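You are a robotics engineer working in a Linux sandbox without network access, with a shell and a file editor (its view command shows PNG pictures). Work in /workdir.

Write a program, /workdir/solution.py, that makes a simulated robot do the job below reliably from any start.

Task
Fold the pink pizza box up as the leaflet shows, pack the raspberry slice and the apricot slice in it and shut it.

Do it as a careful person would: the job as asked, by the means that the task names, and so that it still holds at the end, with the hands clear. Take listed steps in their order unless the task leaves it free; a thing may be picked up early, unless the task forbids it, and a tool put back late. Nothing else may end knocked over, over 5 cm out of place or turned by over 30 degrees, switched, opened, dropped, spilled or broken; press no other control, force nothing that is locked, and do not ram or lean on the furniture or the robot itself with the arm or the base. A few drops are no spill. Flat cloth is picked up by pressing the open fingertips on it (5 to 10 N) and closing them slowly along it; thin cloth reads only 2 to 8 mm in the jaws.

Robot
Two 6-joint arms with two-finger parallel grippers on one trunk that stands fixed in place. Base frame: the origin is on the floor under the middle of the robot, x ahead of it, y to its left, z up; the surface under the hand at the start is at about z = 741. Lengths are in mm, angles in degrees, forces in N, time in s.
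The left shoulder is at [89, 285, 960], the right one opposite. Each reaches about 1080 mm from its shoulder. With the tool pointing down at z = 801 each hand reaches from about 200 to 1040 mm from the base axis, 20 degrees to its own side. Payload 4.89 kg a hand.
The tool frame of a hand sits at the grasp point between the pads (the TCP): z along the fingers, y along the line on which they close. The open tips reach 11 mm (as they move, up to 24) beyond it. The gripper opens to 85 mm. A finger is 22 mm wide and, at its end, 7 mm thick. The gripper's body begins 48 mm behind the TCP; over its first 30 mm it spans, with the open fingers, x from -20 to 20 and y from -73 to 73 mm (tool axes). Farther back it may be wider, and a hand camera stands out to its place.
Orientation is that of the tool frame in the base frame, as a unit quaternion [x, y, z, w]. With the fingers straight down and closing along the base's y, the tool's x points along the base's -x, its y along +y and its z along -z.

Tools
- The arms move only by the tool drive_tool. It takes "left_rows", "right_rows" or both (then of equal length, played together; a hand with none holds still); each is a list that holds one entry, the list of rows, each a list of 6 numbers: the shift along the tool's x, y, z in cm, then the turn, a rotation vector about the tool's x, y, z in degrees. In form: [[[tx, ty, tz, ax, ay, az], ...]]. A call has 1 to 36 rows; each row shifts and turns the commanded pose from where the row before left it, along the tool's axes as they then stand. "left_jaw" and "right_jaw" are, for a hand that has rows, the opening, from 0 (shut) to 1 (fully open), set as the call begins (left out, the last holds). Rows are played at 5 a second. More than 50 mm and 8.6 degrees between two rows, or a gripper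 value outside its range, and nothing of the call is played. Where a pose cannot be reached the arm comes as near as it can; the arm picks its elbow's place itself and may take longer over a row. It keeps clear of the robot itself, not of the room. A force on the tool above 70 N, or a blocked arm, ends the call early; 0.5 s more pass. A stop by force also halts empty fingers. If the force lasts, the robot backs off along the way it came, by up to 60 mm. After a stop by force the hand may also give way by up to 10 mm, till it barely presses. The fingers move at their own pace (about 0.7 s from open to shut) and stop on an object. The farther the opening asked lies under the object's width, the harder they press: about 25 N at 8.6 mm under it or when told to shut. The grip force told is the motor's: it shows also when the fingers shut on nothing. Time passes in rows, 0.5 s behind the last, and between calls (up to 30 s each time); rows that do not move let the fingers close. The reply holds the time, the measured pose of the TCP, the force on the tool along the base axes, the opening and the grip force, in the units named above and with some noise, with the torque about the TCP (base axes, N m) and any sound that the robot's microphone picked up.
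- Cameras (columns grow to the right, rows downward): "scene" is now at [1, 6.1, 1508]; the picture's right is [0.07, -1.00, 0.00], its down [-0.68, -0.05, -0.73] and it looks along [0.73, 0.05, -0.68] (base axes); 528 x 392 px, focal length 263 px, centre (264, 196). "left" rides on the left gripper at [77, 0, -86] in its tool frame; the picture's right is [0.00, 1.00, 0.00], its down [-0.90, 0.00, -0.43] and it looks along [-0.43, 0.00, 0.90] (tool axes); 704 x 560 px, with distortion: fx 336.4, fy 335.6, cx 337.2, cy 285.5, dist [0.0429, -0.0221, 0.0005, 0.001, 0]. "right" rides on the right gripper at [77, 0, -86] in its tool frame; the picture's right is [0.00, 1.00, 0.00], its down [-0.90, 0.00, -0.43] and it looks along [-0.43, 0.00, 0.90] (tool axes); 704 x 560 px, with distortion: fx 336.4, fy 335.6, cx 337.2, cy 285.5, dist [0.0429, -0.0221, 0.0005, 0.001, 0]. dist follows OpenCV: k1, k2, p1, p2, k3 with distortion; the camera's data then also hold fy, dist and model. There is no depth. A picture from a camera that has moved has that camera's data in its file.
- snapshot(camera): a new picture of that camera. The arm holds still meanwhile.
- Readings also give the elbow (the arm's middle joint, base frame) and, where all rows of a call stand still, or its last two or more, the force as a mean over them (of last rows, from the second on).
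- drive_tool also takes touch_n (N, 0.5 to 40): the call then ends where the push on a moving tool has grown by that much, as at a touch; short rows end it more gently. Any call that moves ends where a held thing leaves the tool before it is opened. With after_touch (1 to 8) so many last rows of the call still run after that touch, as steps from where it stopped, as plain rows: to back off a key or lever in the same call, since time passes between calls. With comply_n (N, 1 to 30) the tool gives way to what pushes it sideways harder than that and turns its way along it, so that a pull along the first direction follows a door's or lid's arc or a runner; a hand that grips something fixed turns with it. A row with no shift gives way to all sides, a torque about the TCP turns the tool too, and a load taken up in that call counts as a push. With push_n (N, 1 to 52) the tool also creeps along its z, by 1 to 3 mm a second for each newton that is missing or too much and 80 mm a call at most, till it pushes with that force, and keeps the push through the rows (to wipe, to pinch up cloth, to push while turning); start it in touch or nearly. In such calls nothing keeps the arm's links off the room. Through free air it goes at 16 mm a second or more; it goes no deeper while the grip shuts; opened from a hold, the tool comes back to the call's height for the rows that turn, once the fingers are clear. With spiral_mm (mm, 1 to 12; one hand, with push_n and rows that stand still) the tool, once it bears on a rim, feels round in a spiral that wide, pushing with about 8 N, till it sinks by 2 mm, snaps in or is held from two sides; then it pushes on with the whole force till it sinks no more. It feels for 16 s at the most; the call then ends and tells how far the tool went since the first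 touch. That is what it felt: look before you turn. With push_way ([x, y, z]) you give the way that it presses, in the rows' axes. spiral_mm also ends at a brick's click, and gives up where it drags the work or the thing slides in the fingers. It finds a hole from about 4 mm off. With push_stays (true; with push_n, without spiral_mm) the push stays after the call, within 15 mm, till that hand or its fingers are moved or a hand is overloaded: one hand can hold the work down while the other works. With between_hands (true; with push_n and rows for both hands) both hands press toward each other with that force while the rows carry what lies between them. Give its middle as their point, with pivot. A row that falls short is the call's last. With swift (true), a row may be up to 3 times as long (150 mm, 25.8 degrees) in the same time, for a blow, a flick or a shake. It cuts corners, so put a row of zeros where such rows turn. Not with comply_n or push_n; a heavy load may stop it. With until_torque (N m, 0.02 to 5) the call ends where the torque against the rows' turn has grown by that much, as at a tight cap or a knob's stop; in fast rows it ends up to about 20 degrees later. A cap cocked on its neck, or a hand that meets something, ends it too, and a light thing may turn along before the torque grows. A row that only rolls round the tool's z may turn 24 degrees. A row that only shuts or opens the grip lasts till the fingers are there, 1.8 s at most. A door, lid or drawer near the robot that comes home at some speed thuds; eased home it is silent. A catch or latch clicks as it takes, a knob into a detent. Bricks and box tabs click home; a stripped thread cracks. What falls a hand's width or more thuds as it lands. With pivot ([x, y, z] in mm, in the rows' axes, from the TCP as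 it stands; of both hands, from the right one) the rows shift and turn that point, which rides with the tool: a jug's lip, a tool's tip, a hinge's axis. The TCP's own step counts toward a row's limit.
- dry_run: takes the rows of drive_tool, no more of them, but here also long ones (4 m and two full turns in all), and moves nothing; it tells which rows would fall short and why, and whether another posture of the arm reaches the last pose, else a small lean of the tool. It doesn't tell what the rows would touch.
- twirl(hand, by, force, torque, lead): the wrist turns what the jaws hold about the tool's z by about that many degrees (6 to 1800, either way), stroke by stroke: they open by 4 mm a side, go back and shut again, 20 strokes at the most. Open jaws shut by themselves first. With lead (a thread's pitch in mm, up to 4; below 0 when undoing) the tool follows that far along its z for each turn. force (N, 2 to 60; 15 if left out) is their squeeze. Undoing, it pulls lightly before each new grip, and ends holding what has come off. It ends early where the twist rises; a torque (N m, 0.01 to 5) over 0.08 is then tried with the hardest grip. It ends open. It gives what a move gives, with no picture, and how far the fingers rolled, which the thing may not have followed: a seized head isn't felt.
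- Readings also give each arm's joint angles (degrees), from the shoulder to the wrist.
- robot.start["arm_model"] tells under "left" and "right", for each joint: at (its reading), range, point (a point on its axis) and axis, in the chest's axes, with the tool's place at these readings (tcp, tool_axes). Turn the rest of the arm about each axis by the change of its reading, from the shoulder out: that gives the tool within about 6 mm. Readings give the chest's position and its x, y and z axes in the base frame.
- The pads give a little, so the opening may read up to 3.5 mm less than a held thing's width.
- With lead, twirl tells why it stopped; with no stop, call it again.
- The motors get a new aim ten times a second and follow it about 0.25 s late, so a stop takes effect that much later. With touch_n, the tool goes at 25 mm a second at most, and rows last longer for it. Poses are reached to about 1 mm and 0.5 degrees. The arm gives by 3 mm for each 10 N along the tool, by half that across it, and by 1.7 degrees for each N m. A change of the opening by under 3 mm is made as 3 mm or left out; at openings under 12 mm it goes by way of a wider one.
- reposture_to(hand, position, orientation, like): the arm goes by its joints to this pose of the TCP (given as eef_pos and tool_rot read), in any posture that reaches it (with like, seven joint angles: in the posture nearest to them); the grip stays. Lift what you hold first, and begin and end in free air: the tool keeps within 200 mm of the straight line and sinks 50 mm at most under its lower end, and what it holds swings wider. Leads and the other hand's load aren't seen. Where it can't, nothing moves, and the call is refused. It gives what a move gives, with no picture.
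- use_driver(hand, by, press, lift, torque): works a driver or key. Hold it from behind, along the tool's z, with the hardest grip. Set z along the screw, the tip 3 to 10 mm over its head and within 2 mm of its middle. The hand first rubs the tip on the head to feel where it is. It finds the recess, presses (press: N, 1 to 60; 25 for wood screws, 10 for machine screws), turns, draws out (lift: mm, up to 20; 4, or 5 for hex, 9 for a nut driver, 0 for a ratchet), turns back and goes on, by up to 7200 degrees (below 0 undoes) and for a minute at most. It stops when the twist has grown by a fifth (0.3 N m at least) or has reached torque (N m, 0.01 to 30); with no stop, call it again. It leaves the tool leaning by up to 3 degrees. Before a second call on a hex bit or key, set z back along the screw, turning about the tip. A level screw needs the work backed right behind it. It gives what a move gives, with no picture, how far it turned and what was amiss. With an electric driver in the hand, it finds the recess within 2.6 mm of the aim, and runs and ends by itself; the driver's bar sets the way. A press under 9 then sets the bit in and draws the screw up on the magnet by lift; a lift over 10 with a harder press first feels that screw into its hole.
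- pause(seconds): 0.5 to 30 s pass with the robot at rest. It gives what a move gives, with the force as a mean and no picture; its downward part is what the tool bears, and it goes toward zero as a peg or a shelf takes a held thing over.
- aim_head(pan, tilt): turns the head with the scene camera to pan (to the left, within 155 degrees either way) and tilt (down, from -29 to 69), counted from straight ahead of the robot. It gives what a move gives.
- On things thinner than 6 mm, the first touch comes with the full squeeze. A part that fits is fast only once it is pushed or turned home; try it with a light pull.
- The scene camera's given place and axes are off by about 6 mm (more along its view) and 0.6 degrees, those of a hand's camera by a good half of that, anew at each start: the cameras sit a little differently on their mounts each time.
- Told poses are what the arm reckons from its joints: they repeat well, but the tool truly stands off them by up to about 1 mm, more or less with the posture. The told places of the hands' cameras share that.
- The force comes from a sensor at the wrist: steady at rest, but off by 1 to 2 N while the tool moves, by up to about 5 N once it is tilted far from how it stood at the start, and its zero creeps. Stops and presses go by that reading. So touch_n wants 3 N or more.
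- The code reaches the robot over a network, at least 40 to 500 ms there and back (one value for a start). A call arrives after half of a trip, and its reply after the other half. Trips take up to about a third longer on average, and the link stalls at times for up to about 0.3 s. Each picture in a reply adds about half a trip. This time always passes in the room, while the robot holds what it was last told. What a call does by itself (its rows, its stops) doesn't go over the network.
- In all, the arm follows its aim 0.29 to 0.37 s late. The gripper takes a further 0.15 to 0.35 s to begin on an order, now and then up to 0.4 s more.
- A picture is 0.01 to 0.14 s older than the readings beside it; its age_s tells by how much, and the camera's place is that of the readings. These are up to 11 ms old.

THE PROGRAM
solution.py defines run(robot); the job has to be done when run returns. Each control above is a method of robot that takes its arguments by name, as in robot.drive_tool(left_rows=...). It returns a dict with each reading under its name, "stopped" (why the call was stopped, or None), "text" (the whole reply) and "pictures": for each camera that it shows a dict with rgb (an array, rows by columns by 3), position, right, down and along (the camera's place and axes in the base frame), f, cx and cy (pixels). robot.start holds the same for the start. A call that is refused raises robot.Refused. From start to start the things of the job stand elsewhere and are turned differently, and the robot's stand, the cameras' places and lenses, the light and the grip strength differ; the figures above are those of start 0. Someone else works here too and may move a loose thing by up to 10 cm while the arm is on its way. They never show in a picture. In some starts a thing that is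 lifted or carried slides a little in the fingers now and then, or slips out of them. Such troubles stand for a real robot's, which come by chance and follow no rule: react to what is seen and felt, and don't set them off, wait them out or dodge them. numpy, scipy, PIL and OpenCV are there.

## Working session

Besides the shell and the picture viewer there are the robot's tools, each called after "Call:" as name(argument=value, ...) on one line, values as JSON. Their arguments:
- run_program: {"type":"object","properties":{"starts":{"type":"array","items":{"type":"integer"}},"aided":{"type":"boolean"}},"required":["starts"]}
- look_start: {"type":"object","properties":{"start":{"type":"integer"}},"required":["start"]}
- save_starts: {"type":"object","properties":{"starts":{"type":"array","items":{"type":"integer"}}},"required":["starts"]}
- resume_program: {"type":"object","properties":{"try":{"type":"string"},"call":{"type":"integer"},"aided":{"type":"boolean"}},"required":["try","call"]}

Start 0 reads:
clock: 0.0
left_eef_pos: [621.5, 402.7, 1002.0]
left_tool_rot: [0.0, 1.0, 0.0, 0.0]
left_force: [0.0, 0.0, 0.0]
left_torque: [0.0, 0.0, 0.0]
left_grip_width: 85.2
left_gripper_force: 0.1
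left_joint angles: [-12.1, 10.5, 0.0, 99.5, 109.9, 90.0, -12.1]
left_elbow: [136.9, 429.1, 1378.1]
right_eef_pos: [625.2, -242.2, 1052.9]
right_tool_rot: [0.0, 1.0, 0.0, 0.0]
right_force: [0.0, 0.0, 0.0]
right_torque: [0.0, 0.0, 0.0]
right_grip_width: 85.2
right_gripper_force: 0.0
right_joint angles: [4.4, 12.7, 0.0, 89.1, 101.7, 90.0, 4.4]
right_elbow: [152.1, -405.9, 1374.9]
chest position: [0.1, 0.1, 960.0]
chest axes: [[1.0, 0.0, 0.0], [0.0, 1.0, 0.0], [0.0, 0.0, 1.0]]
head pan, tilt: [4.0, 42.9]
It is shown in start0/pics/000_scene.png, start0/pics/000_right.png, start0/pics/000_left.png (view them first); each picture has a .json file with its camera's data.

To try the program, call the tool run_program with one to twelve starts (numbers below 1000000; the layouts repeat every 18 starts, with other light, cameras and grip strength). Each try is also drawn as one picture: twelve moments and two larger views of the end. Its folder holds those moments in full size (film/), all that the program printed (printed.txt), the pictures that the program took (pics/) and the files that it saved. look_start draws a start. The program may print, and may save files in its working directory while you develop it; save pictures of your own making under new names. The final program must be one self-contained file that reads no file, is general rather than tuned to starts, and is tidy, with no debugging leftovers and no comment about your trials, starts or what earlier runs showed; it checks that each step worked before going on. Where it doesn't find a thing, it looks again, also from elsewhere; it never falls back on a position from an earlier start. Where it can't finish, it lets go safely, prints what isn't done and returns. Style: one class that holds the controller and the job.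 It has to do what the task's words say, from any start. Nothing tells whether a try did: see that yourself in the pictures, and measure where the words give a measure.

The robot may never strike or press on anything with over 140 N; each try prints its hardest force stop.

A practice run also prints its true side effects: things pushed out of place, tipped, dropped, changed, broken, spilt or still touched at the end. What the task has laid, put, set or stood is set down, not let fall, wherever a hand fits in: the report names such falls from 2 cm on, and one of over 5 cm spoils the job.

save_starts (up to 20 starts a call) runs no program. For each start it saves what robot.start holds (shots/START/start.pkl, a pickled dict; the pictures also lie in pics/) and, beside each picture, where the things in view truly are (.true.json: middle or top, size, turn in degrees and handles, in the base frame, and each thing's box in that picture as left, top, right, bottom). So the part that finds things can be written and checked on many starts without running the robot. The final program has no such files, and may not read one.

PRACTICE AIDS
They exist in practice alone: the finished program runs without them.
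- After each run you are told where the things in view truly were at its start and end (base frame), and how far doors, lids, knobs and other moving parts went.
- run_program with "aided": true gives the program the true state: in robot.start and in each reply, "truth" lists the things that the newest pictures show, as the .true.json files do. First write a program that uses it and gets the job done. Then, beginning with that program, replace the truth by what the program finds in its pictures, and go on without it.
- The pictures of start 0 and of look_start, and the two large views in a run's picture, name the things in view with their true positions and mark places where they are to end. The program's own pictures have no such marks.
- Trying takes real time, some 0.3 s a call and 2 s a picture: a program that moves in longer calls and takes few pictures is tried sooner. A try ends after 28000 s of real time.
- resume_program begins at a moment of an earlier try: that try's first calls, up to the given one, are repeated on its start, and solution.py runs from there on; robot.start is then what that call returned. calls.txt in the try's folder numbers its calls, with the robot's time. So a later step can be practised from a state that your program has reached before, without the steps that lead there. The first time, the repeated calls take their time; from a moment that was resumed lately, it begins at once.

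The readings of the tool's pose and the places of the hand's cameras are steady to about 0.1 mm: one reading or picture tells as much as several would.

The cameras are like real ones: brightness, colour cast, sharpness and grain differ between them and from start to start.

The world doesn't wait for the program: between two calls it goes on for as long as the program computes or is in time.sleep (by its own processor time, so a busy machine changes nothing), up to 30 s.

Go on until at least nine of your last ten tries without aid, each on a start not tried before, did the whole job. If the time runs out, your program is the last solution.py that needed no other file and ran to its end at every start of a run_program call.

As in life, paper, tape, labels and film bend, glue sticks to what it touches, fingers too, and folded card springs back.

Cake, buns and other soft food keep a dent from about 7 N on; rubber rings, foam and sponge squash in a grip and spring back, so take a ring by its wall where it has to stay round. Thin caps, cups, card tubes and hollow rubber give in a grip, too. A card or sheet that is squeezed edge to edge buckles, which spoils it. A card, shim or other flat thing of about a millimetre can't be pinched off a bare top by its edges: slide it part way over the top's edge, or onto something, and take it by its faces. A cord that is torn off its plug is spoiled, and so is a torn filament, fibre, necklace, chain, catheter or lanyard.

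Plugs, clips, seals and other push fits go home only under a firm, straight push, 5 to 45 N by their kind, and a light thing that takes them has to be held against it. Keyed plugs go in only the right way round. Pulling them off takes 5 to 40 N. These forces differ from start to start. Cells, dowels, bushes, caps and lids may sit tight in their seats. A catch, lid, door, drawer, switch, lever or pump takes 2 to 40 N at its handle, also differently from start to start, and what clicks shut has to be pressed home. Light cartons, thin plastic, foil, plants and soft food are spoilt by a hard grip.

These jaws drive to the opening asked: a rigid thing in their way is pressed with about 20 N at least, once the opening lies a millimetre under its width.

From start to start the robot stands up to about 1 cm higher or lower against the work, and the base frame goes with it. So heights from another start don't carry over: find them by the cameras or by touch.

```bash
cd /workdir && ls -laR . | head -50 && cat start0/pics/*.json; nproc; free -g; python3 -V
```

```text
.:
total 16
drwxr-xr-x  4 agent agent 4096 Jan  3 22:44 .
drwxr-xr-x 22 root  root  4096 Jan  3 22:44 ..
drwxr-xr-x  2 agent agent 4096 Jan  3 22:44 pics
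drwxr-xr-x  3 agent agent 4096 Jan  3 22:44 start0

./pics:
total 8
drwxr-xr-x 2 agent agent 4096 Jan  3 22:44 .
drwxr-xr-x 4 agent agent 4096 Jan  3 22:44 ..

./start0:
total 12
drwxr-xr-x 3 agent agent 4096 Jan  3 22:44 .
drwxr-xr-x 4 agent agent 4096 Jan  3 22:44 ..
drwxr-xr-x 2 agent agent 4096 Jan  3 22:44 pics

./start0/pics:
total 1312
drwxr-xr-x 2 agent agent   4096 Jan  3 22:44 .
drwxr-xr-x 3 agent agent   4096 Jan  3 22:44 ..
-rw-r--r-- 1 agent agent    263 Jan  1  1970 000_left.json
-rw-r--r-- 1 agent agent 549539 Jan  1  1970 000_left.png
-rw-r--r-- 1 agent agent    272 Jan  1  1970 000_right.json
-rw-r--r-- 1 agent agent 415723 Jan  1  1970 000_right.png
-rw-r--r-- 1 agent agent    192 Jan  1  1970 000_scene.json
-rw-r--r-- 1 agent agent 350171 Jan  1  1970 000_scene.png
{"position": [544.3, 403.4, 1088.0], "right": [0.0, 1.0, -0.0017], "down": [0.9028, 0.0008, 0.43], "along": [0.43, -0.0015, -0.9028], "f": 336.4, "cx": 337.2, "cy": 285.5, "fy": 335.6, "dist": [0.0429, -0.0221, 0.0005, 0.001, 0], "model": "radial", "age_s": 0.03}{"position": [548.2, -241.3, 1139.2], "right": [-0.0004, 1.0, -0.001], "down": [0.9027, 0.0007, 0.4304], "along": [0.4304, -0.0007, -0.9027], "f": 336.4, "cx": 337.2, "cy": 285.5, "fy": 335.6, "dist": [0.0429, -0.0221, 0.0005, 0.001, 0], "model": "radial", "age_s": 0.051}{"position": [1.0, 6.1, 1508.0], "right": [0.0701, -0.9975, 0.0], "down": [-0.6792, -0.0477, -0.7324], "along": [0.7306, 0.0514, -0.6809], "f": 262.9, "cx": 264.0, "cy": 196.0, "age_s": 0.046}2
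               total        used        free      shared  buff/cache   available
Mem:               3           0           3           0           0           3
Swap:              0           0           0
Python 3.13.15
```

View /workdir/start0/pics/000_scene.png

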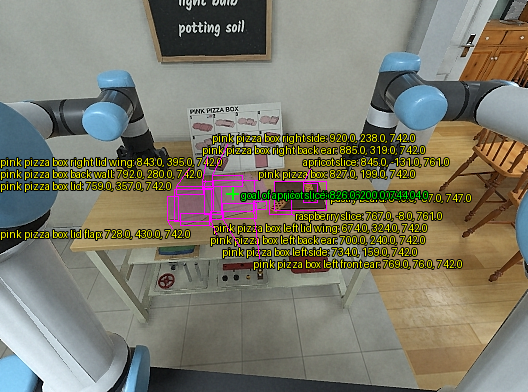

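View /workdir/start0/pics/000_right.png

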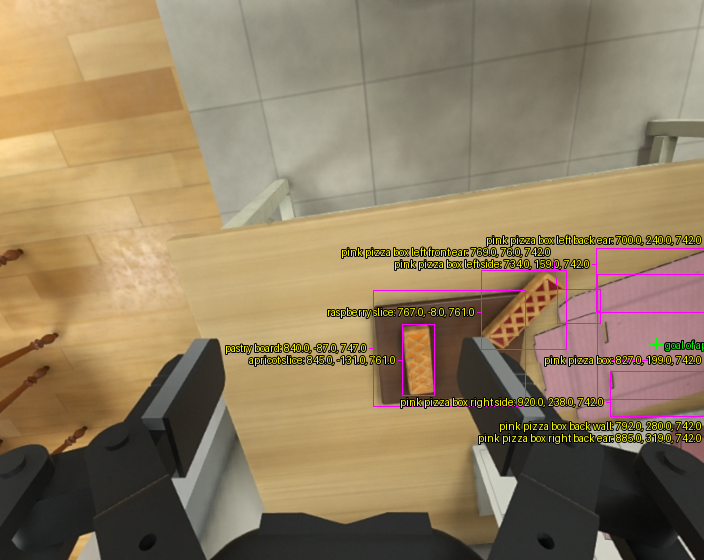

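View /workdir/start0/pics/000_left.png

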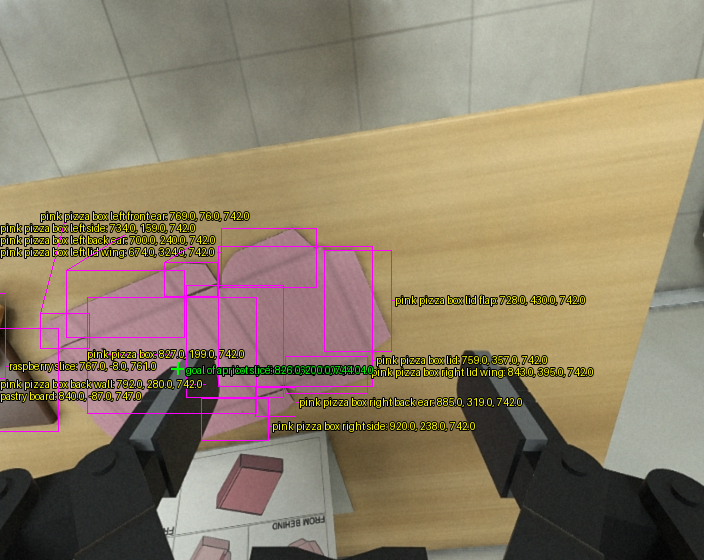

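Call:
save_starts(starts=[0,1,2,3,4,5,6,7,8,9,10,11,12,13,14,15,16,17])

```text
shots/0: start.pkl, pics/000_scene.true.json, pics/000_right.true.json, pics/000_left.true.json
shots/1: start.pkl, pics/000_scene.true.json, pics/000_right.true.json, pics/000_left.true.json
shots/2: start.pkl, pics/000_scene.true.json, pics/000_right.true.json, pics/000_left.true.json
shots/3: start.pkl, pics/000_scene.true.json, pics/000_right.true.json, pics/000_left.true.json
shots/4: start.pkl, pics/000_scene.true.json, pics/000_right.true.json, pics/000_left.true.json
shots/5: start.pkl, pics/000_scene.true.json, pics/000_right.true.json, pics/000_left.true.json
shots/6: start.pkl, pics/000_scene.true.json, pics/000_right.true.json, pics/000_left.true.json
shots/7: start.pkl, pics/000_scene.true.json, pics/000_right.true.json, pics/000_left.true.json
shots/8: start.pkl, pics/000_scene.true.json, pics/000_right.true.json, pics/000_left.true.json
shots/9: start.pkl, pics/000_scene.true.json, pics/000_right.true.json, pics/000_left.true.json
shots/10: start.pkl, pics/000_scene.true.json, pics/000_right.true.json, pics/000_left.true.json
shots/11: start.pkl, pics/000_scene.true.json, pics/000_right.true.json, pics/000_left.true.json
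shots/12: start.pkl, pics/000_scene.true.json, pics/000_right.true.json, pics/000_left.true.json
shots/13: start.pkl, pics/000_scene.true.json, pics/000_right.true.json, pics/000_left.true.json
shots/14: start.pkl, pics/000_scene.true.json, pics/000_right.true.json, pics/000_left.true.json
shots/15: start.pkl, pics/000_scene.true.json, pics/000_right.true.json, pics/000_left.true.json
shots/16: start.pkl, pics/000_scene.true.json, pics/000_right.true.json, pics/000_left.true.json
shots/17: start.pkl, pics/000_scene.true.json, pics/000_right.true.json, pics/000_left.true.json
```

```bash
cd /workdir && ls shots/0/pics; python3 -c "
import json,pickle
d=json.load(open('shots/0/pics/000_scene.true.json'))
print(json.dumps(d)[:6000])
s=pickle.load(open('shots/0/start.pkl','rb'))
for k,v in s.items():
    if k!='pictures': print(k,v)
"
```

```text
000_left.json
000_left.png
000_left.true.json
000_right.json
000_right.png
000_right.true.json
000_scene.json
000_scene.png
000_scene.true.json
{"time_s": 0.0, "things": [{"name": "pink pizza box", "centre": [827.0, 199.0, 742.0], "size": [163.0, 138.0, 3.0], "yaw": 23.0, "tilt": 0, "foot_top_z": [741.0, 744.0], "box": [213, 180, 254, 211]}, {"name": "raspberry slice", "centre": [767.0, -8.0, 761.0], "size": [110.0, 34.0, 17.0], "yaw": -32.0, "tilt": 0, "foot_top_z": [753.0, 770.0], "box": [269, 194, 291, 214]}, {"name": "pink pizza box inside", "top": [826.0, 200.0, 744.0], "size": [136.0, 101.0], "yaw": 23.0}, {"name": "apricot slice", "centre": [845.0, -131.0, 761.0], "size": [110.0, 34.0, 17.0], "yaw": 10.0, "tilt": 0, "foot_top_z": [753.0, 770.0], "box": [303, 183, 317, 202]}, {"name": "pink pizza box left lid wing", "centre": [674.0, 324.0, 742.0], "handles": [[663.0, 328.0, 742.0]], "moves": "turns", "axis": [-0.39, 0.92, 0.0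], "pivot": [689.0, 327.0, 742.0], "now": 0.0, "shut_open": [90.0, 0.0], "box": [180, 213, 209, 225]}, {"name": "pink pizza box lid flap", "centre": [728.0, 430.0, 742.0], "handles": [[725.0, 437.0, 742.0]], "moves": "turns", "axis": [0.92, 0.39, 0.0], "pivot": [734.0, 416.0, 742.0], "now": 0.0, "shut_open": [90.0, 0.0], "box": [167, 196, 178, 220]}, {"name": "pink pizza box lid", "centre": [759.0, 357.0, 742.0], "moves": "turns", "axis": [0.92, 0.39, 0.0], "pivot": [785.0, 298.0, 742.0], "now": 0.0, "shut_open": [90.0, 0.0], "box": [174, 189, 211, 221]}, {"name": "pink pizza box left back ear", "centre": [700.0, 240.0, 742.0], "handles": [[701.0, 258.0, 742.0]], "moves": "turns", "axis": [0.92, 0.39, 0.0], "pivot": [708.0, 219.0, 742.0], "now": 0.0, "shut_open": [90.0, 0.0], "box": [210, 211, 223, 219]}, {"name": "pink pizza box back wall", "centre": [792.0, 280.0, 742.0], "moves": "turns", "axis": [0.92, 0.39, 0.0], "pivot": [800.0, 262.0, 742.0], "now": -0.0, "shut_open": [90.0, 0.0], "box": [204, 186, 221, 214]}, {"name": "pink pizza box right lid wing", "centre": [843.0, 395.0, 742.0], "handles": [[847.0, 406.0, 742.0]], "moves": "turns", "axis": [0.39, -0.92, 0.0], "pivot": [830.0, 387.0, 742.0], "now": 0.0, "shut_open": [90.0, 0.0], "box": [176, 186, 203, 194]}, {"name": "pink pizza box left side", "centre": [734.0, 159.0, 742.0], "moves": "turns", "axis": [-0.39, 0.92, 0.0], "pivot": [752.0, 167.0, 742.0], "now": 0.0, "shut_open": [90.0, 0.0], "box": [222, 203, 256, 218]}, {"name": "pink pizza box right back ear", "centre": [885.0, 319.0, 742.0], "handles": [[875.0, 332.0, 742.0]], "moves": "turns", "axis": [0.92, 0.39, 0.0], "pivot": [895.0, 299.0, 742.0], "now": 0.0, "shut_open": [90.0, 0.0], "box": [202, 181, 213, 188]}, {"name": "pastry board", "centre": [840.0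, -87.0, 747.0], "size": [200.0, 170.0, 12.0], "yaw": -83.0, "tilt": 0, "foot_top_z": [741.0, 753.0], "box": [274, 181, 326, 210]}, {"name": "pink pizza box right side", "centre": [920.0, 238.0, 742.0], "moves": "turns", "axis": [0.39, -0.92, 0.0], "pivot": [902.0, 231.0, 742.0], "now": 0.0, "shut_open": [90.0, 0.0], "box": [212, 175, 242, 186]}, {"name": "pink pizza box left front ear", "centre": [769.0, 76.0, 742.0], "handles": [[784.0, 63.0, 742.0]], "moves": "turns", "axis": [-0.92, -0.39, 0.0], "pivot": [759.0, 98.0, 742.0], "now": -0.0, "shut_open": [90.0, 0.0], "box": [253, 201, 266, 209]}]}
stopped None
text clock: 0.0
left_eef_pos: [621.5, 402.7, 1002.0]
left_tool_rot: [0.0, 1.0, 0.0, 0.0]
left_force: [0.0, 0.0, 0.0]
left_torque: [0.0, 0.0, 0.0]
left_grip_width: 85.2
left_gripper_force: 0.1
left_joint angles: [-12.1, 10.5, 0.0, 99.5, 109.9, 90.0, -12.1]
left_elbow: [136.9, 429.1, 1378.1]
right_eef_pos: [625.2, -242.2, 1052.9]
right_tool_rot: [0.0, 1.0, 0.0, 0.0]
right_force: [0.0, 0.0, 0.0]
right_torque: [0.0, 0.0, 0.0]
right_grip_width: 85.2
right_gripper_force: 0.0
right_joint angles: [4.4, 12.7, 0.0, 89.1, 101.7, 90.0, 4.4]
right_elbow: [152.1, -405.9, 1374.9]
chest position: [0.1, 0.1, 960.0]
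chest axes: [[1.0, 0.0, 0.0], [0.0, 1.0, 0.0], [0.0, 0.0, 1.0]]
head pan, tilt: [4.0, 42.9]
clock 0.0
left_eef_pos [621.5, 402.7, 1002.0]
left_tool_rot [0.0, 1.0, 0.0, 0.0]
left_force [0.0, 0.0, 0.0]
left_torque [0.0, 0.0, 0.0]
left_grip_width 85.2
left_gripper_force 0.1
left_joint angles [-12.1, 10.5, 0.0, 99.5, 109.9, 90.0, -12.1]
left_elbow [136.9, 429.1, 1378.1]
right_eef_pos [625.2, -242.2, 1052.9]
right_tool_rot [0.0, 1.0, 0.0, 0.0]
right_force [0.0, 0.0, 0.0]
right_torque [0.0, 0.0, 0.0]
right_grip_width 85.2
right_gripper_force 0.0
right_joint angles [4.4, 12.7, 0.0, 89.1, 101.7, 90.0, 4.4]
right_elbow [152.1, -405.9, 1374.9]
chest position [0.1, 0.1, 960.0]
chest axes [[1.0, 0.0, 0.0], [0.0, 1.0, 0.0], [0.0, 0.0, 1.0]]
head pan, tilt [4.0, 42.9]
arm_model {'left': {'at': [-12.05, 10.47, 0.0, 99.48, 109.92, 89.99, -12.06], 'range': [[-170.0, 170.0], [-95.0, 112.0], [0.0, 0.0], [2.0, 164.0], [-66.0, 273.0], [-170.0, 170.0], [-175.0, 175.0]], 'point': [[60.0, 420.0, 0.0], [88.8, 285.0, 0.0], [88.8, 285.0, 0.0], [137.0, 429.3, 417.9], [497.3, 506.2, 284.2], [523.9, 382.0, 284.2], [621.6, 402.9, 184.1]], 'axis': [[0.0, 0.0, -1.0], [-0.2088, 0.978, 0.0], [0.0, 0.0, 0.0], [-0.2088, 0.978, 0.0], [0.2088, -0.978, 0.0], [0.978, 0.2088, -0.0006], [0.0005, 0.0003, 1.0]], 'slides': [False, False, False, False, False, False, False], 'tcp': [621.5, 402.8, 42.1], 'tool_axes': [[-1.0, 0.0002, 0.0005], [0.0002, 1.0, -0.0003], [-0.0005, -0.0003, -1.0]]}, 'right': {'at': [4.38, 12.67, 0.0, 89.08, 101.74, 89.99, 4.36], 'range': [[-170.0, 170.0], [-95.0, 112.0], [0.0, 0.0], [2.0, 164.0], [-66.0, 273.0], [-170.0, 170.0], [-175.0, 175.0]], 'point': [[60.0, -420.0, 0.0], [49.5, -282.4, 0.0], [49.5, -282.4, 0.0], [152.4, -405.9, 414.7], [535.1, -376.6, 334.9], [525.4, -249.9, 334.9], [625.1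, -242.3, 234.9]], 'axis': [[0.0, 0.0, 1.0], [-0.0765, 0.9971, 0.0], [0.0, 0.0, 0.0], [-0.0765, 0.9971, 0.0], [0.0765, -0.9971, 0.0], [-0.9971, -0.0765, 0.0], [0.0, 0.0001, -1.0]], 'slides': [False, False, False, False, False, False, False], 'tcp': [625.1, -242.3, 92.8], 'tool_axes': [[-1.0, -0.0004, 0.0], [-0.0004, 1.0, 0.0001], [0.0, 0.0001, -1.0]]}}
```

```bash
cd /workdir && mkdir -p my && python3 -c "
from PIL import Image
for b in range(3):
    W=Image.new('RGB',(528*3,392*2))
    for i in range(6):
        W.paste(Image.open(f'shots/{b*6+i}/pics/000_scene.png'),(528*(i%3),392*(i//3)))
    W.save(f'my/sc{b}.png')
"; pip list 2>/dev/null
```

```text
(no output)
```

View /workdir/my/sc0.png

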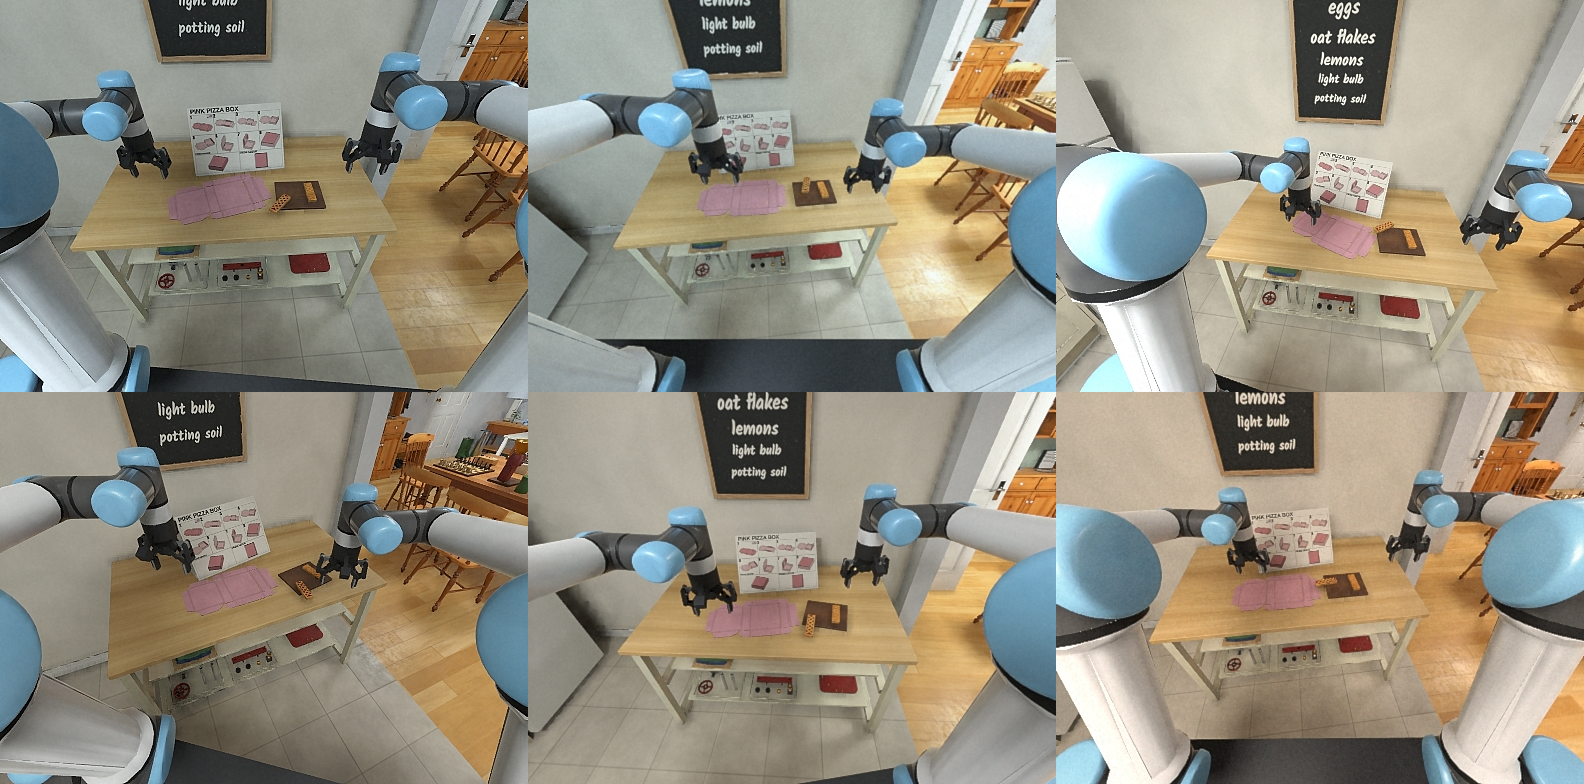

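View /workdir/my/sc1.png

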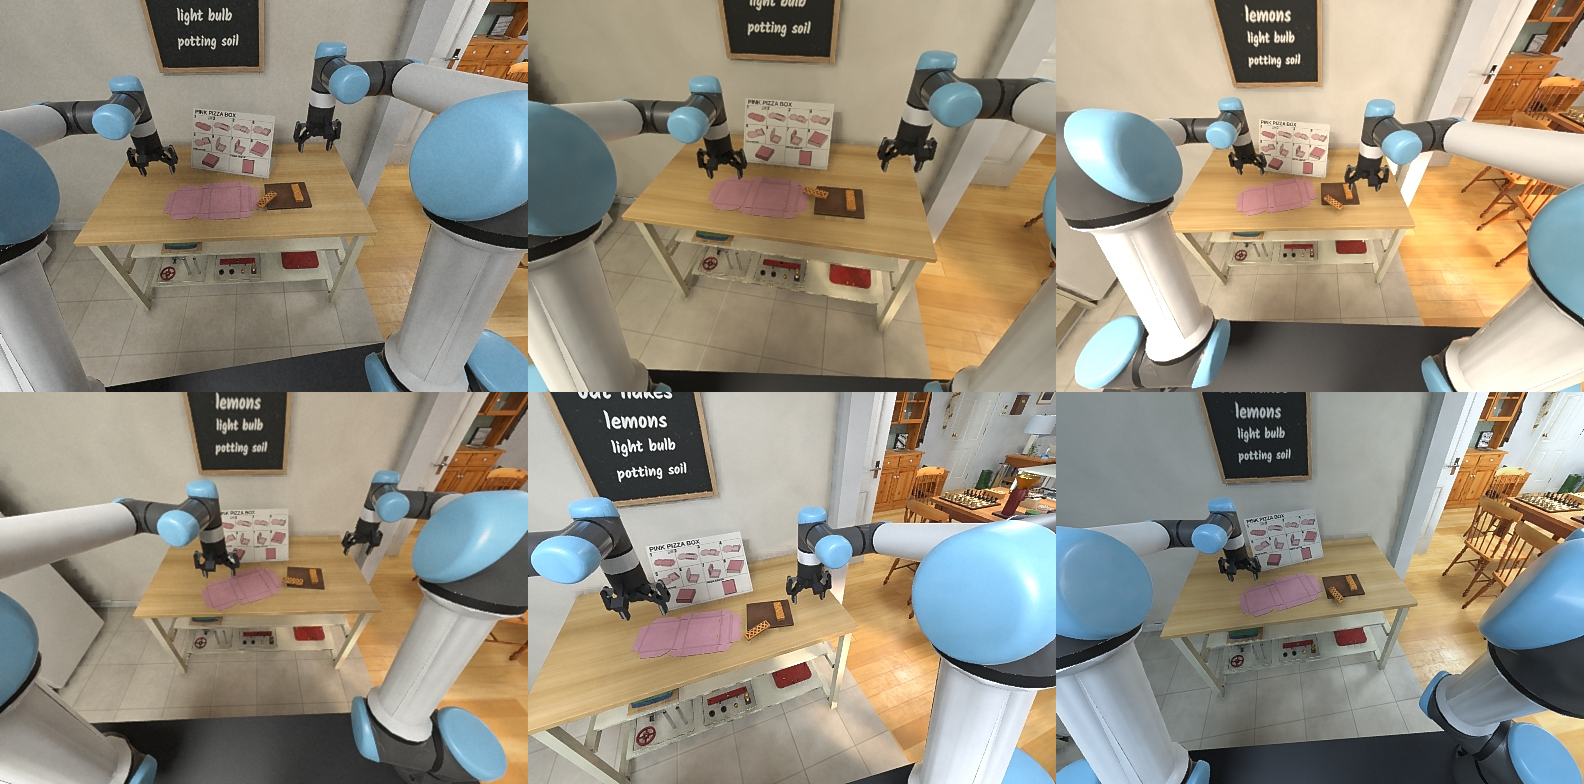

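View /workdir/my/sc2.png

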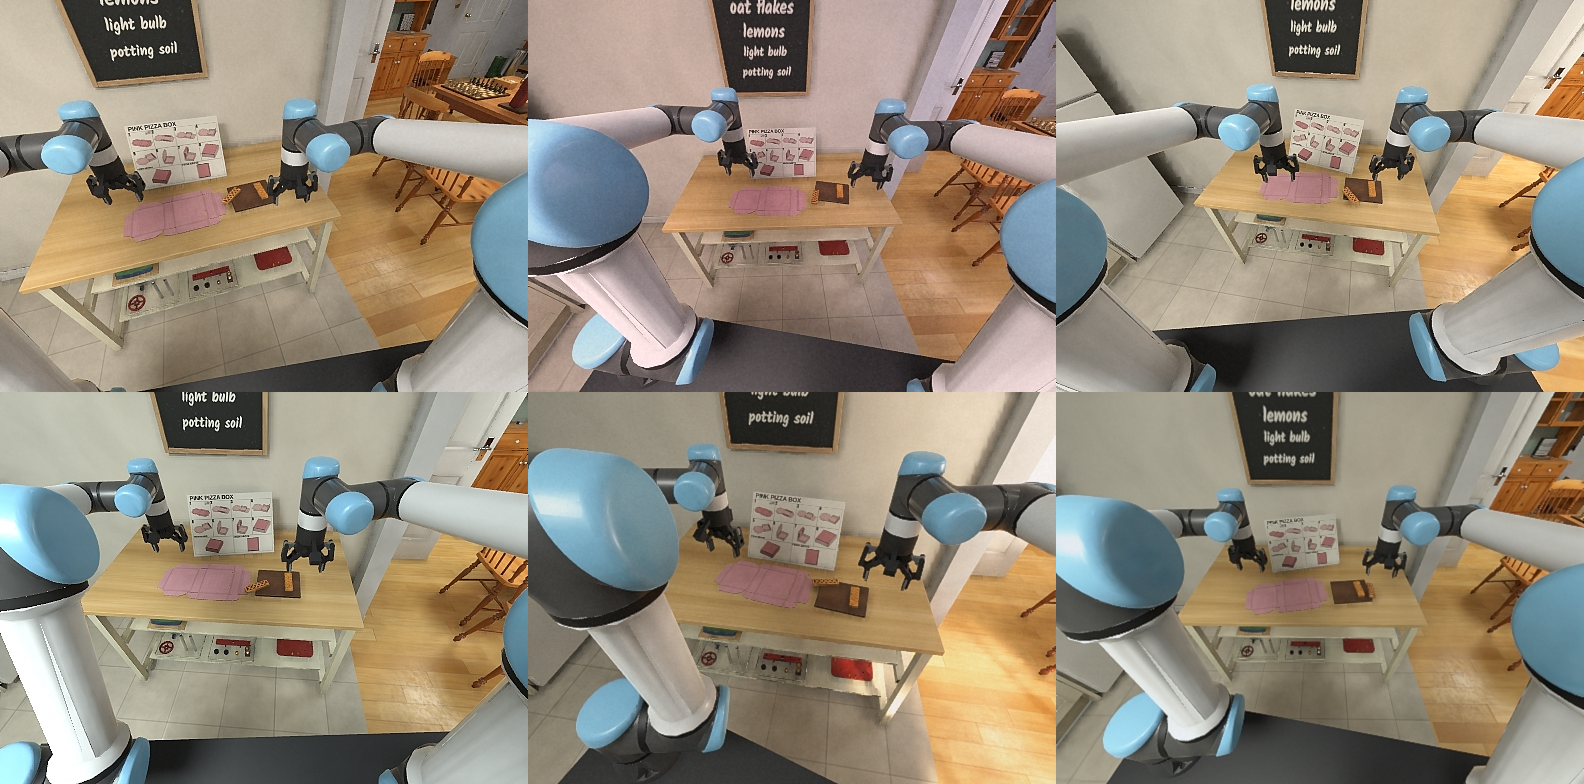

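```bash
cd /workdir && cat > my/tr.py <<'E'
import json,pickle,numpy as np
def truth(s):
    T={}
    for c in ('scene','left','right'):
        for t in json.load(open(f'/workdir/shots/{s}/pics/000_{c}.true.json'))['things']:
            T[t['name']]=t
    return T
if __name__=='__main__':
  names=set()
  for s in range(18):
    T=truth(s); names|=set(T)
    print(s,*[ (n[:6],T[n]['centre'],T[n]['size'],T[n]['yaw']) for n in ('pink pizza box','raspberry slice','apricot slice','pastry board') if n in T])
  print(names)
  for s in (0,1,2,3,7):
    T=truth(s); b=T['pink pizza box']; a=T['pink pizza box back wall']['axis']; y=np.arctan2(a[1],a[0]); R=np.array([[np.cos(y),np.sin(y),0],[-np.sin(y),np.cos(y),0],[0,0,1]])
    print(s)
    for n,t in sorted(T.items()):
        if 'pivot' in t:
            f=lambda p:(R@(np.array(p)-b['centre'])).round(0)
            print(' ',n,f(t['centre']),f(t['pivot']),(R@t['axis']).round(1),[f(h) for h in t.get('handles',[])],t['shut_open'])
E
python3 my/tr.py
```

```text
0 ('pink p', [827.0, 199.0, 742.0], [163.0, 138.0, 3.0], 23.0) ('raspbe', [767.0, -8.0, 761.0], [110.0, 34.0, 17.0], -32.0) ('aprico', [845.0, -131.0, 761.0], [110.0, 34.0, 17.0], 10.0) ('pastry', [840.0, -87.0, 747.0], [200.0, 170.0, 12.0], -83.0)
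1 ('pink p', [782.0, 185.0, 744.0], [163.0, 138.0, 3.0], 5.0) ('raspbe', [850.0, -71.0, 763.0], [110.0, 34.0, 17.0], 172.0) ('aprico', [812.0, -152.0, 763.0], [110.0, 34.0, 17.0], 9.0) ('pastry', [807.0, -107.0, 749.0], [200.0, 170.0, 12.0], -84.0)
2 ('pink p', [826.0, 133.0, 751.0], [163.0, 138.0, 3.0], -17.0) ('raspbe', [915.0, -62.0, 770.0], [110.0, 34.0, 17.0], 135.0) ('aprico', [859.0, -180.0, 770.0], [110.0, 34.0, 17.0], 12.0) ('pastry', [852.0, -136.0, 755.0], [200.0, 170.0, 12.0], -81.0)
3 ('pink p', [831.0, 308.0, 738.0], [163.0, 138.0, 3.0], 37.0) ('raspbe', [839.0, 23.0, 757.0], [110.0, 34.0, 17.0], 34.0) ('aprico', [978.0, -3.0, 757.0], [110.0, 34.0, 17.0], 48.0) ('pastry', [946.0, 29.0, 743.0], [200.0, 170.0, 12.0], -45.0)
4 ('pink p', [806.0, 16.0, 748.0], [163.0, 138.0, 3.0], -1.0) ('raspbe', [703.0, -180.0, 765.0], [110.0, 34.0, 17.0], -18.0) ('aprico', [757.0, -311.0, 767.0], [110.0, 34.0, 17.0], -17.0) ('pastry', [773.0, -269.0, 752.0], [200.0, 170.0, 12.0], -110.0)
5 ('pink p', [801.0, 145.0, 740.0], [163.0, 138.0, 3.0], 7.0) ('raspbe', [844.0, -41.0, 759.0], [110.0, 34.0, 17.0], -77.0) ('aprico', [843.0, -182.0, 759.0], [110.0, 34.0, 17.0], 10.0)
6 ('pink p', [821.0, 61.0, 737.0], [163.0, 138.0, 3.0], -3.0) ('raspbe', [778.0, -123.0, 756.0], [110.0, 34.0, 17.0], -47.0) ('aprico', [804.0, -269.0, 756.0], [110.0, 34.0, 17.0], 0.0) ('pastry', [806.0, -224.0, 741.0], [200.0, 170.0, 12.0], -93.0)
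7 ('pink p', [823.0, 117.0, 742.0], [163.0, 138.0, 3.0], -6.0) ('raspbe', [828.0, -67.0, 760.0], [110.0, 34.0, 17.0], 61.0) ('aprico', [786.0, -211.0, 761.0], [110.0, 34.0, 17.0], -3.0) ('pastry', [791.0, -166.0, 746.0], [200.0, 170.0, 12.0], -96.0)
8 ('pink p', [793.0, 204.0, 732.0], [163.0, 138.0, 3.0], 16.0) ('raspbe', [714.0, -50.0, 751.0], [110.0, 34.0, 17.0], -134.0) ('aprico', [801.0, -128.0, 751.0], [110.0, 34.0, 17.0], 6.0)
9 ('pink p', [798.0, 27.0, 748.0], [163.0, 138.0, 3.0], 22.0) ('raspbe', [797.0, -190.0, 767.0], [110.0, 34.0, 17.0], 75.0) ('aprico', [832.0, -313.0, 767.0], [110.0, 34.0, 17.0], -5.0) ('pastry', [838.0, -268.0, 752.0], [200.0, 170.0, 12.0], -98.0)
10 ('pink p', [793.0, 178.0, 743.0], [163.0, 138.0, 3.0], -5.0) ('raspbe', [731.0, -42.0, 759.0], [110.0, 34.0, 17.0], -64.0) ('aprico', [824.0, -151.0, 762.0], [110.0, 34.0, 17.0], -1.0) ('pastry', [827.0, -106.0, 748.0], [200.0, 170.0, 12.0], -94.0)
11 ('pink p', [849.0, 92.0, 746.0], [163.0, 138.0, 3.0], 21.0) ('raspbe', [778.0, -136.0, 765.0], [110.0, 34.0, 17.0], -155.0) ('aprico', [866.0, -227.0, 765.0], [110.0, 34.0, 17.0], 9.0)
12 ('pink p', [803.0, 207.0, 748.0], [163.0, 138.0, 3.0], 11.0) ('raspbe', [852.0, 20.0, 767.0], [110.0, 34.0, 17.0], 144.0) ('aprico', [867.0, -117.0, 767.0], [110.0, 34.0, 17.0], 14.0)
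13 ('pink p', [796.0, 208.0, 734.0], [163.0, 138.0, 3.0], 8.0) ('raspbe', [833.0, 3.0, 753.0], [110.0, 34.0, 17.0], -2.0) ('aprico', [903.0, -135.0, 753.0], [110.0, 34.0, 17.0], 0.0) ('pastry', [905.0, -90.0, 739.0], [200.0, 170.0, 12.0], -93.0)
14 ('pink p', [808.0, 7.0, 747.0], [163.0, 138.0, 3.0], -7.0) ('raspbe', [708.0, -200.0, 766.0], [110.0, 34.0, 17.0], 22.0) ('aprico', [748.0, -323.0, 766.0], [110.0, 34.0, 17.0], -10.0) ('pastry', [758.0, -280.0, 752.0], [200.0, 170.0, 12.0], -103.0)
15 ('pink p', [821.0, 192.0, 733.0], [163.0, 138.0, 3.0], -6.0) ('raspbe', [761.0, 6.0, 752.0], [110.0, 34.0, 17.0], 115.0) ('aprico', [790.0, -137.0, 752.0], [110.0, 34.0, 17.0], -3.0)
16 ('pink p', [755.0, 424.0, 743.0], [163.0, 138.0, 3.0], 6.0) ('raspbe', [830.0, 229.0, 762.0], [110.0, 34.0, 17.0], -64.0) ('aprico', [791.0, 96.0, 762.0], [110.0, 34.0, 17.0], 9.0) ('pastry', [786.0, 140.0, 748.0], [200.0, 170.0, 12.0], -84.0)
17 ('pink p', [751.0, 263.0, 739.0], [163.0, 138.0, 3.0], 20.0) ('raspbe', [828.0, -128.0, 755.0], [110.0, 34.0, 17.0], -173.0) ('aprico', [823.0, -62.0, 758.0], [110.0, 34.0, 17.0], 18.0) ('pastry', [812.0, -18.0, 744.0], [200.0, 170.0, 12.0], -75.0)
{'pink pizza box left side', 'pink pizza box inside', 'pink pizza box left lid wing', 'raspberry slice', 'pink pizza box front wall', 'pink pizza box lid flap', 'pink pizza box right lid wing', 'pink pizza box wall top', 'pastry board', 'pink pizza box inner wall', 'pink pizza box back wall', 'pink pizza box left front ear', 'pink pizza box right back ear', 'pink pizza box', 'pink pizza box right side', 'apricot slice', 'pink pizza box left back ear', 'pink pizza box lid'}
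0
  pink pizza box back wall [-1. 88.  0.] [-0. 69.  0.] [ 1. -0.  0.] [] [90.0, 0.0]
  pink pizza box left back ear [-101.   87.    0.] [-102.   65.    0.] [ 1. -0.  0.] [array([-93., 103.,   0.])] [90.0, 0.0]
  pink pizza box left front ear [-101.  -91.    0.] [-102.  -66.    0.] [-1.  0.  0.] [array([ -93., -108.,    0.])] [90.0, 0.0]
  pink pizza box left lid wing [-92. 175.   0.] [-77. 172.   0.] [-0.  1.  0.] [array([-101.,  183.,    0.])] [90.0, 0.0]
  pink pizza box left side [-101.   -1.    0.] [-82.  -0.   0.] [-0.  1.  0.] [] [90.0, 0.0]
  pink pizza box lid [ -1. 172.   0.] [ -0. 108.   0.] [ 1. -0.  0.] [] [90.0, 0.0]
  pink pizza box lid flap [ -1. 251.   0.] [ -1. 236.   0.] [ 1. -0.  0.] [array([ -1., 259.,   0.])] [90.0, 0.0]
  pink pizza box right back ear [100.  88.   0.] [102.  66.   0.] [ 1. -0.  0.] [array([ 96., 104.,   0.])] [90.0, 0.0]
  pink pizza box right lid wing [ 91. 174.   0.] [ 76. 172.   0.] [ 0. -1.  0.] [array([ 99., 183.,   0.])] [90.0, 0.0]
  pink pizza box right side [101.  -0.   0.] [82.  0.  0.] [ 0. -1.  0.] [] [90.0, 0.0]
1
  pink pizza box back wall [ 0. 89.  0.] [ 0. 69.  0.] [1. 0. 0.] [] [90.0, 0.0]
  pink pizza box front wall [  0. -88.   0.] [ -0. -69.   0.] [-1.  0.  0.] [] [90.0, 0.0]
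  pink pizza box left back ear [-100.   88.    0.] [-101.   66.    0.] [1. 0. 0.] [array([-92., 105.,   0.])] [90.0, 0.0]
  pink pizza box left front ear [-101.  -89.    0.] [-102.  -65.    0.] [-1.  0.  0.] [array([ -93., -107.,    0.])] [90.0, 0.0]
  pink pizza box left lid wing [-91. 176.   0.] [-76. 173.   0.] [0. 1. 0.] [array([-99., 184.,   0.])] [90.0, 0.0]
  pink pizza box left side [-101.    1.    0.] [-81.   0.   0.] [0. 1. 0.] [] [90.0, 0.0]
  pink pizza box lid [  0. 173.   0.] [  1. 108.   0.] [1. 0. 0.] [] [90.0, 0.0]
2
  pink pizza box back wall [-1. 89.  0.] [-1. 69.  0.] [ 1. -0.  0.] [] [90.0, 0.0]
  pink pizza box front wall [ -0. -89.   0.] [ -0. -69.   0.] [-1.  0.  0.] [] [90.0, 0.0]
  pink pizza box inner wall [  -0. -135.    0.] [   0. -115.    0.] [-1.  0.  0.] [array([  -0., -145.,    0.])] [90.0, 0.0]
  pink pizza box left back ear [-102.   87.    0.] [-102.   65.    0.] [ 1. -0.  0.] [array([-94., 103.,   0.])] [90.0, 0.0]
  pink pizza box left front ear [-101.  -90.    0.] [-102.  -66.    0.] [-1.  0.  0.] [array([ -93., -108.,    0.])] [90.0, 0.0]
  pink pizza box left lid wing [-92. 175.   0.] [-78. 172.   0.] [0. 1. 0.] [array([-101.,  183.,    0.])] [90.0, 0.0]
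  pink pizza box left side [-101.   -0.    0.] [-81.  -1.   0.] [0. 1. 0.] [] [90.0, 0.0]
  pink pizza box lid [ -1. 172.   0.] [ -1. 108.   0.] [ 1. -0.  0.] [] [90.0, 0.0]
  pink pizza box lid flap [ -2. 251.   0.] [ -1. 236.   0.] [ 1. -0.  0.] [array([ -2., 259.,   0.])] [90.0, 0.0]
  pink pizza box right back ear [100.  89.   0.] [101.  66.   0.] [ 1. -0.  0.] [array([ 96., 104.,   0.])] [90.0, 0.0]
  pink pizza box wall top [   0. -112.    0.] [   0. -109.    0.] [-1.  0.  0.] [] [90.0, 0.0]
3
  pink pizza box back wall [ 1. 89.  0.] [ 0. 69.  0.] [1. 0. 0.] [] [90.0, 0.0]
  pink pizza box left back ear [-100.   88.    0.] [-101.   67.    0.] [1. 0. 0.] [array([-92., 105.,   0.])] [90.0, 0.0]
  pink pizza box left front ear [-101.  -90.    0.] [-102.  -65.    0.] [-1. -0.  0.] [array([ -93., -108.,    0.])] [90.0, 0.0]
  pink pizza box left lid wing [-91. 175.   0.] [-76. 173.   0.] [0. 1. 0.] [array([-99., 184.,   0.])] [90.0, 0.0]
  pink pizza box left side [-101.    1.    0.] [-81.   1.   0.] [0. 1. 0.] [] [90.0, 0.0]
  pink pizza box lid [  1. 172.   0.] [  1. 108.   0.] [1. 0. 0.] [] [90.0, 0.0]
  pink pizza box lid flap [  2. 251.   0.] [  2. 236.   0.] [1. 0. 0.] [array([  2., 259.,   0.])] [90.0, 0.0]
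7
  pink pizza box back wall [ 0. 90.  0.] [-1. 69.  0.] [1. 0. 0.] [] [90.0, 0.0]
  pink pizza box front wall [ -0. -89.   0.] [ -0. -68.   0.] [-1. -0.  0.] [] [90.0, 0.0]
  pink pizza box left back ear [-101.   88.    0.] [-102.   66.    0.] [1. 0. 0.] [array([-93., 104.,   0.])] [90.0, 0.0]
  pink pizza box left front ear [-101.  -90.    0.] [-102.  -66.    0.] [-1. -0.  0.] [array([ -93., -108.,    0.])] [90.0, 0.0]
  pink pizza box left lid wing [-92. 175.   0.] [-78. 172.   0.] [0. 1. 0.] [array([-100.,  184.,    0.])] [90.0, 0.0]
  pink pizza box left side [-102.    1.    0.] [-81.  -0.   0.] [0. 1. 0.] [] [90.0, 0.0]
  pink pizza box lid [ -0. 173.   0.] [ -0. 109.   0.] [1. 0. 0.] [] [90.0, 0.0]
  pink pizza box lid flap [  0. 252.   0.] [ -0. 236.   0.] [1. 0. 0.] [array([ -1., 260.,   0.])] [90.0, 0.0]
  pink pizza box right back ear [101.  89.   0.] [101.  67.   0.] [1. 0. 0.] [array([ 96., 104.,   0.])] [90.0, 0.0]
  pink pizza box right lid wing [ 91. 175.   0.] [ 76. 172.   0.] [-0. -1.  0.] [array([ 99., 183.,   0.])] [90.0, 0.0]
  pink pizza box wall top [  -1. -112.    0.] [  -0. -108.    0.] [-1. -0.  0.] [] [90.0, 0.0]
```

```bash
cd /workdir && cat > my/base.py <<'E'
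import numpy as np, cv2, pickle
from scipy.spatial.transform import Rotation as Rot, Slerp
def unit(v):
    v=np.asarray(v,float); return v/np.linalg.norm(v)
def frame(z,y):
    z=unit(z); y=np.asarray(y,float); y=unit(y-z*(y@z)); return np.column_stack([np.cross(y,z),y,z])
def Rz(a): return Rot.from_euler('z',a,degrees=True).as_matrix()
def Rx(a): return Rot.from_euler('x',a,degrees=True).as_matrix()
def Ry(a): return Rot.from_euler('y',a,degrees=True).as_matrix()
DOWN=np.diag([-1.,1,-1])
class Base:
    def __init__(s,robot):
        s.r=robot; s.last=robot.start; s.cmd={}; s.sync(); s.n=0
    def pose(s,h):
        return np.array(s.last[h+'_eef_pos'],float),Rot.from_quat(s.last[h+'_tool_rot']).as_matrix()
    def sync(s,hs=('left','right')):
        for h in hs: s.cmd[h]=s.pose(h)
    def rows(s,h,way,step,turn):
        p,R=s.cmd[h]; out=[]
        for q,Q in way:
            q=np.array(q,float); rv=Rot.from_matrix(R.T@Q).as_rotvec(degrees=True)
            n=max(1,int(np.ceil(max(np.linalg.norm(q-p)/step,np.linalg.norm(rv)/turn))))
            d=(q-p)/n; dR=Rot.from_rotvec(rv/n,degrees=True).as_matrix()
            for i in range(n):
                out.append([*(R.T@d/10),*(rv/n)]); R=R@dR
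            p=q
        return [[float(x) for x in r] for r in out],(p,R)
    def go(s,h,way,step=40,turn=8,jaw=None,**kw):
        rows,end=s.rows(h,way,step,turn)
        for i in range(0,len(rows),36):
            a={h+'_rows':[rows[i:i+36]]}
            if jaw is not None: a[h+'_jaw']=jaw
            s.last=s.r.drive_tool(**a,**kw)
            if s.last['stopped']: print('STOP',s.last['stopped']); s.sync([h]); return False
        s.cmd[h]=end
        print(h,'err',(s.pose(h)[0]-end[0]).round(1),s.last[h+'_force'])
        return True
    def snap(s,c,name=None):
        r=s.r.snapshot(camera=c); s.n+=1
        pickle.dump(r,open(f'{name or "s%02d"%s.n}.pkl','wb'))
        return r
E
cat my/base.py > solution.py; cat >> solution.py <<'E'
def run(robot):
    b=Base(robot)
    B=Rz(23); c=np.array([827,199,741.])
    # camera straight down: tool leans
    def cam(h,pos,along,right):
        along=unit(along); right=unit(right); down=np.cross(along,right)
        C=np.column_stack([right,down,along])
        T=np.column_stack([[0,1,0],[-0.9028,0,-0.43],[-0.43,0,0.9028]])
        R=C@T.T; R=Rot.from_matrix(R).as_matrix()
        return np.array(pos)-R@[77,0,-86],R
    b.go('left',[cam('left',[800,150,1030],[1,0.1,-0.6],[-0.1,1,0])])
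    print(b.last['text'], b.last.keys(), b.last['pictures'].keys())
    b.snap('left')
    b.go('left',[cam('left',[880,220,1010],[1,0.1,-0.6],[-0.1,1,0])]);b.snap('left')
    b.go('left',[cam('left',[890,110,1010],[1,0.1,-0.6],[-0.1,1,0])]);b.snap('left')
    b.go('left',[cam('left',[830,160,940],[1,0.1,-0.7],[-0.1,1,0])]);b.snap('left')
    b.go('left',[cam('left',c+B@[30,50,330],[0,0,-1],B[:,1])]);b.snap('left')
    b.go('left',[cam('left',c+B@[50,-90,200],[0,0,-1],B[:,1])]);b.snap('left')
    b.go('left',[cam('left',c+B@[50,170,200],[0,0,-1],B[:,1])]);b.snap('left')
    b.go('left',[cam('left',c+B@[50,50,200],[0,0,-1],B[:,1])],jaw=0);b.snap('left')
    b.go('left',[([650,150,950],DOWN)])
    b.go('right',[cam('right',[650,-80,1000],[0,1,0],[-1,0,0])]);b.snap('right')
    b.go('left',[([650,150,950],Rz(-90)@DOWN)]);b.snap('right')
    b.go('left',[([650,150,950],Rz(-90)@DOWN)]*6,jaw=0.5);b.snap('right')
    b.go('left',[([650,150,950],Rz(-90)@DOWN)]*6,jaw=1);b.snap('right')
    b.snap('scene')
E
python3 -c "
import json,numpy as np
c=json.load(open('start0/pics/000_scene.json'))
for u,v in((194,176),(285,168),(72,250),(396,232),(365,138)):
    d=np.array(c['along'])+np.array(c['right'])*(u-264)/c['f']+np.array(c['down'])*(v-196)/c['f']; p=np.array(c['position']); print(p+d*(741-p[2])/d[2])
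"
```

```text
[937.82169091 399.45464878 741.        ]
[1029.61498507  -23.41273607  741.        ]
[499.11450039 716.59592884 741.        ]
[ 661.56946062 -441.58574998  741.        ]
[1341.12630304 -468.42657475  741.        ]
```

```bash
cd /workdir && sed -i 's/\[880,220,1010\]/[850,250,1010]/; s/\[890,110,1010\]/[880,90,1010]/' solution.py
```

```text
(no output)
```

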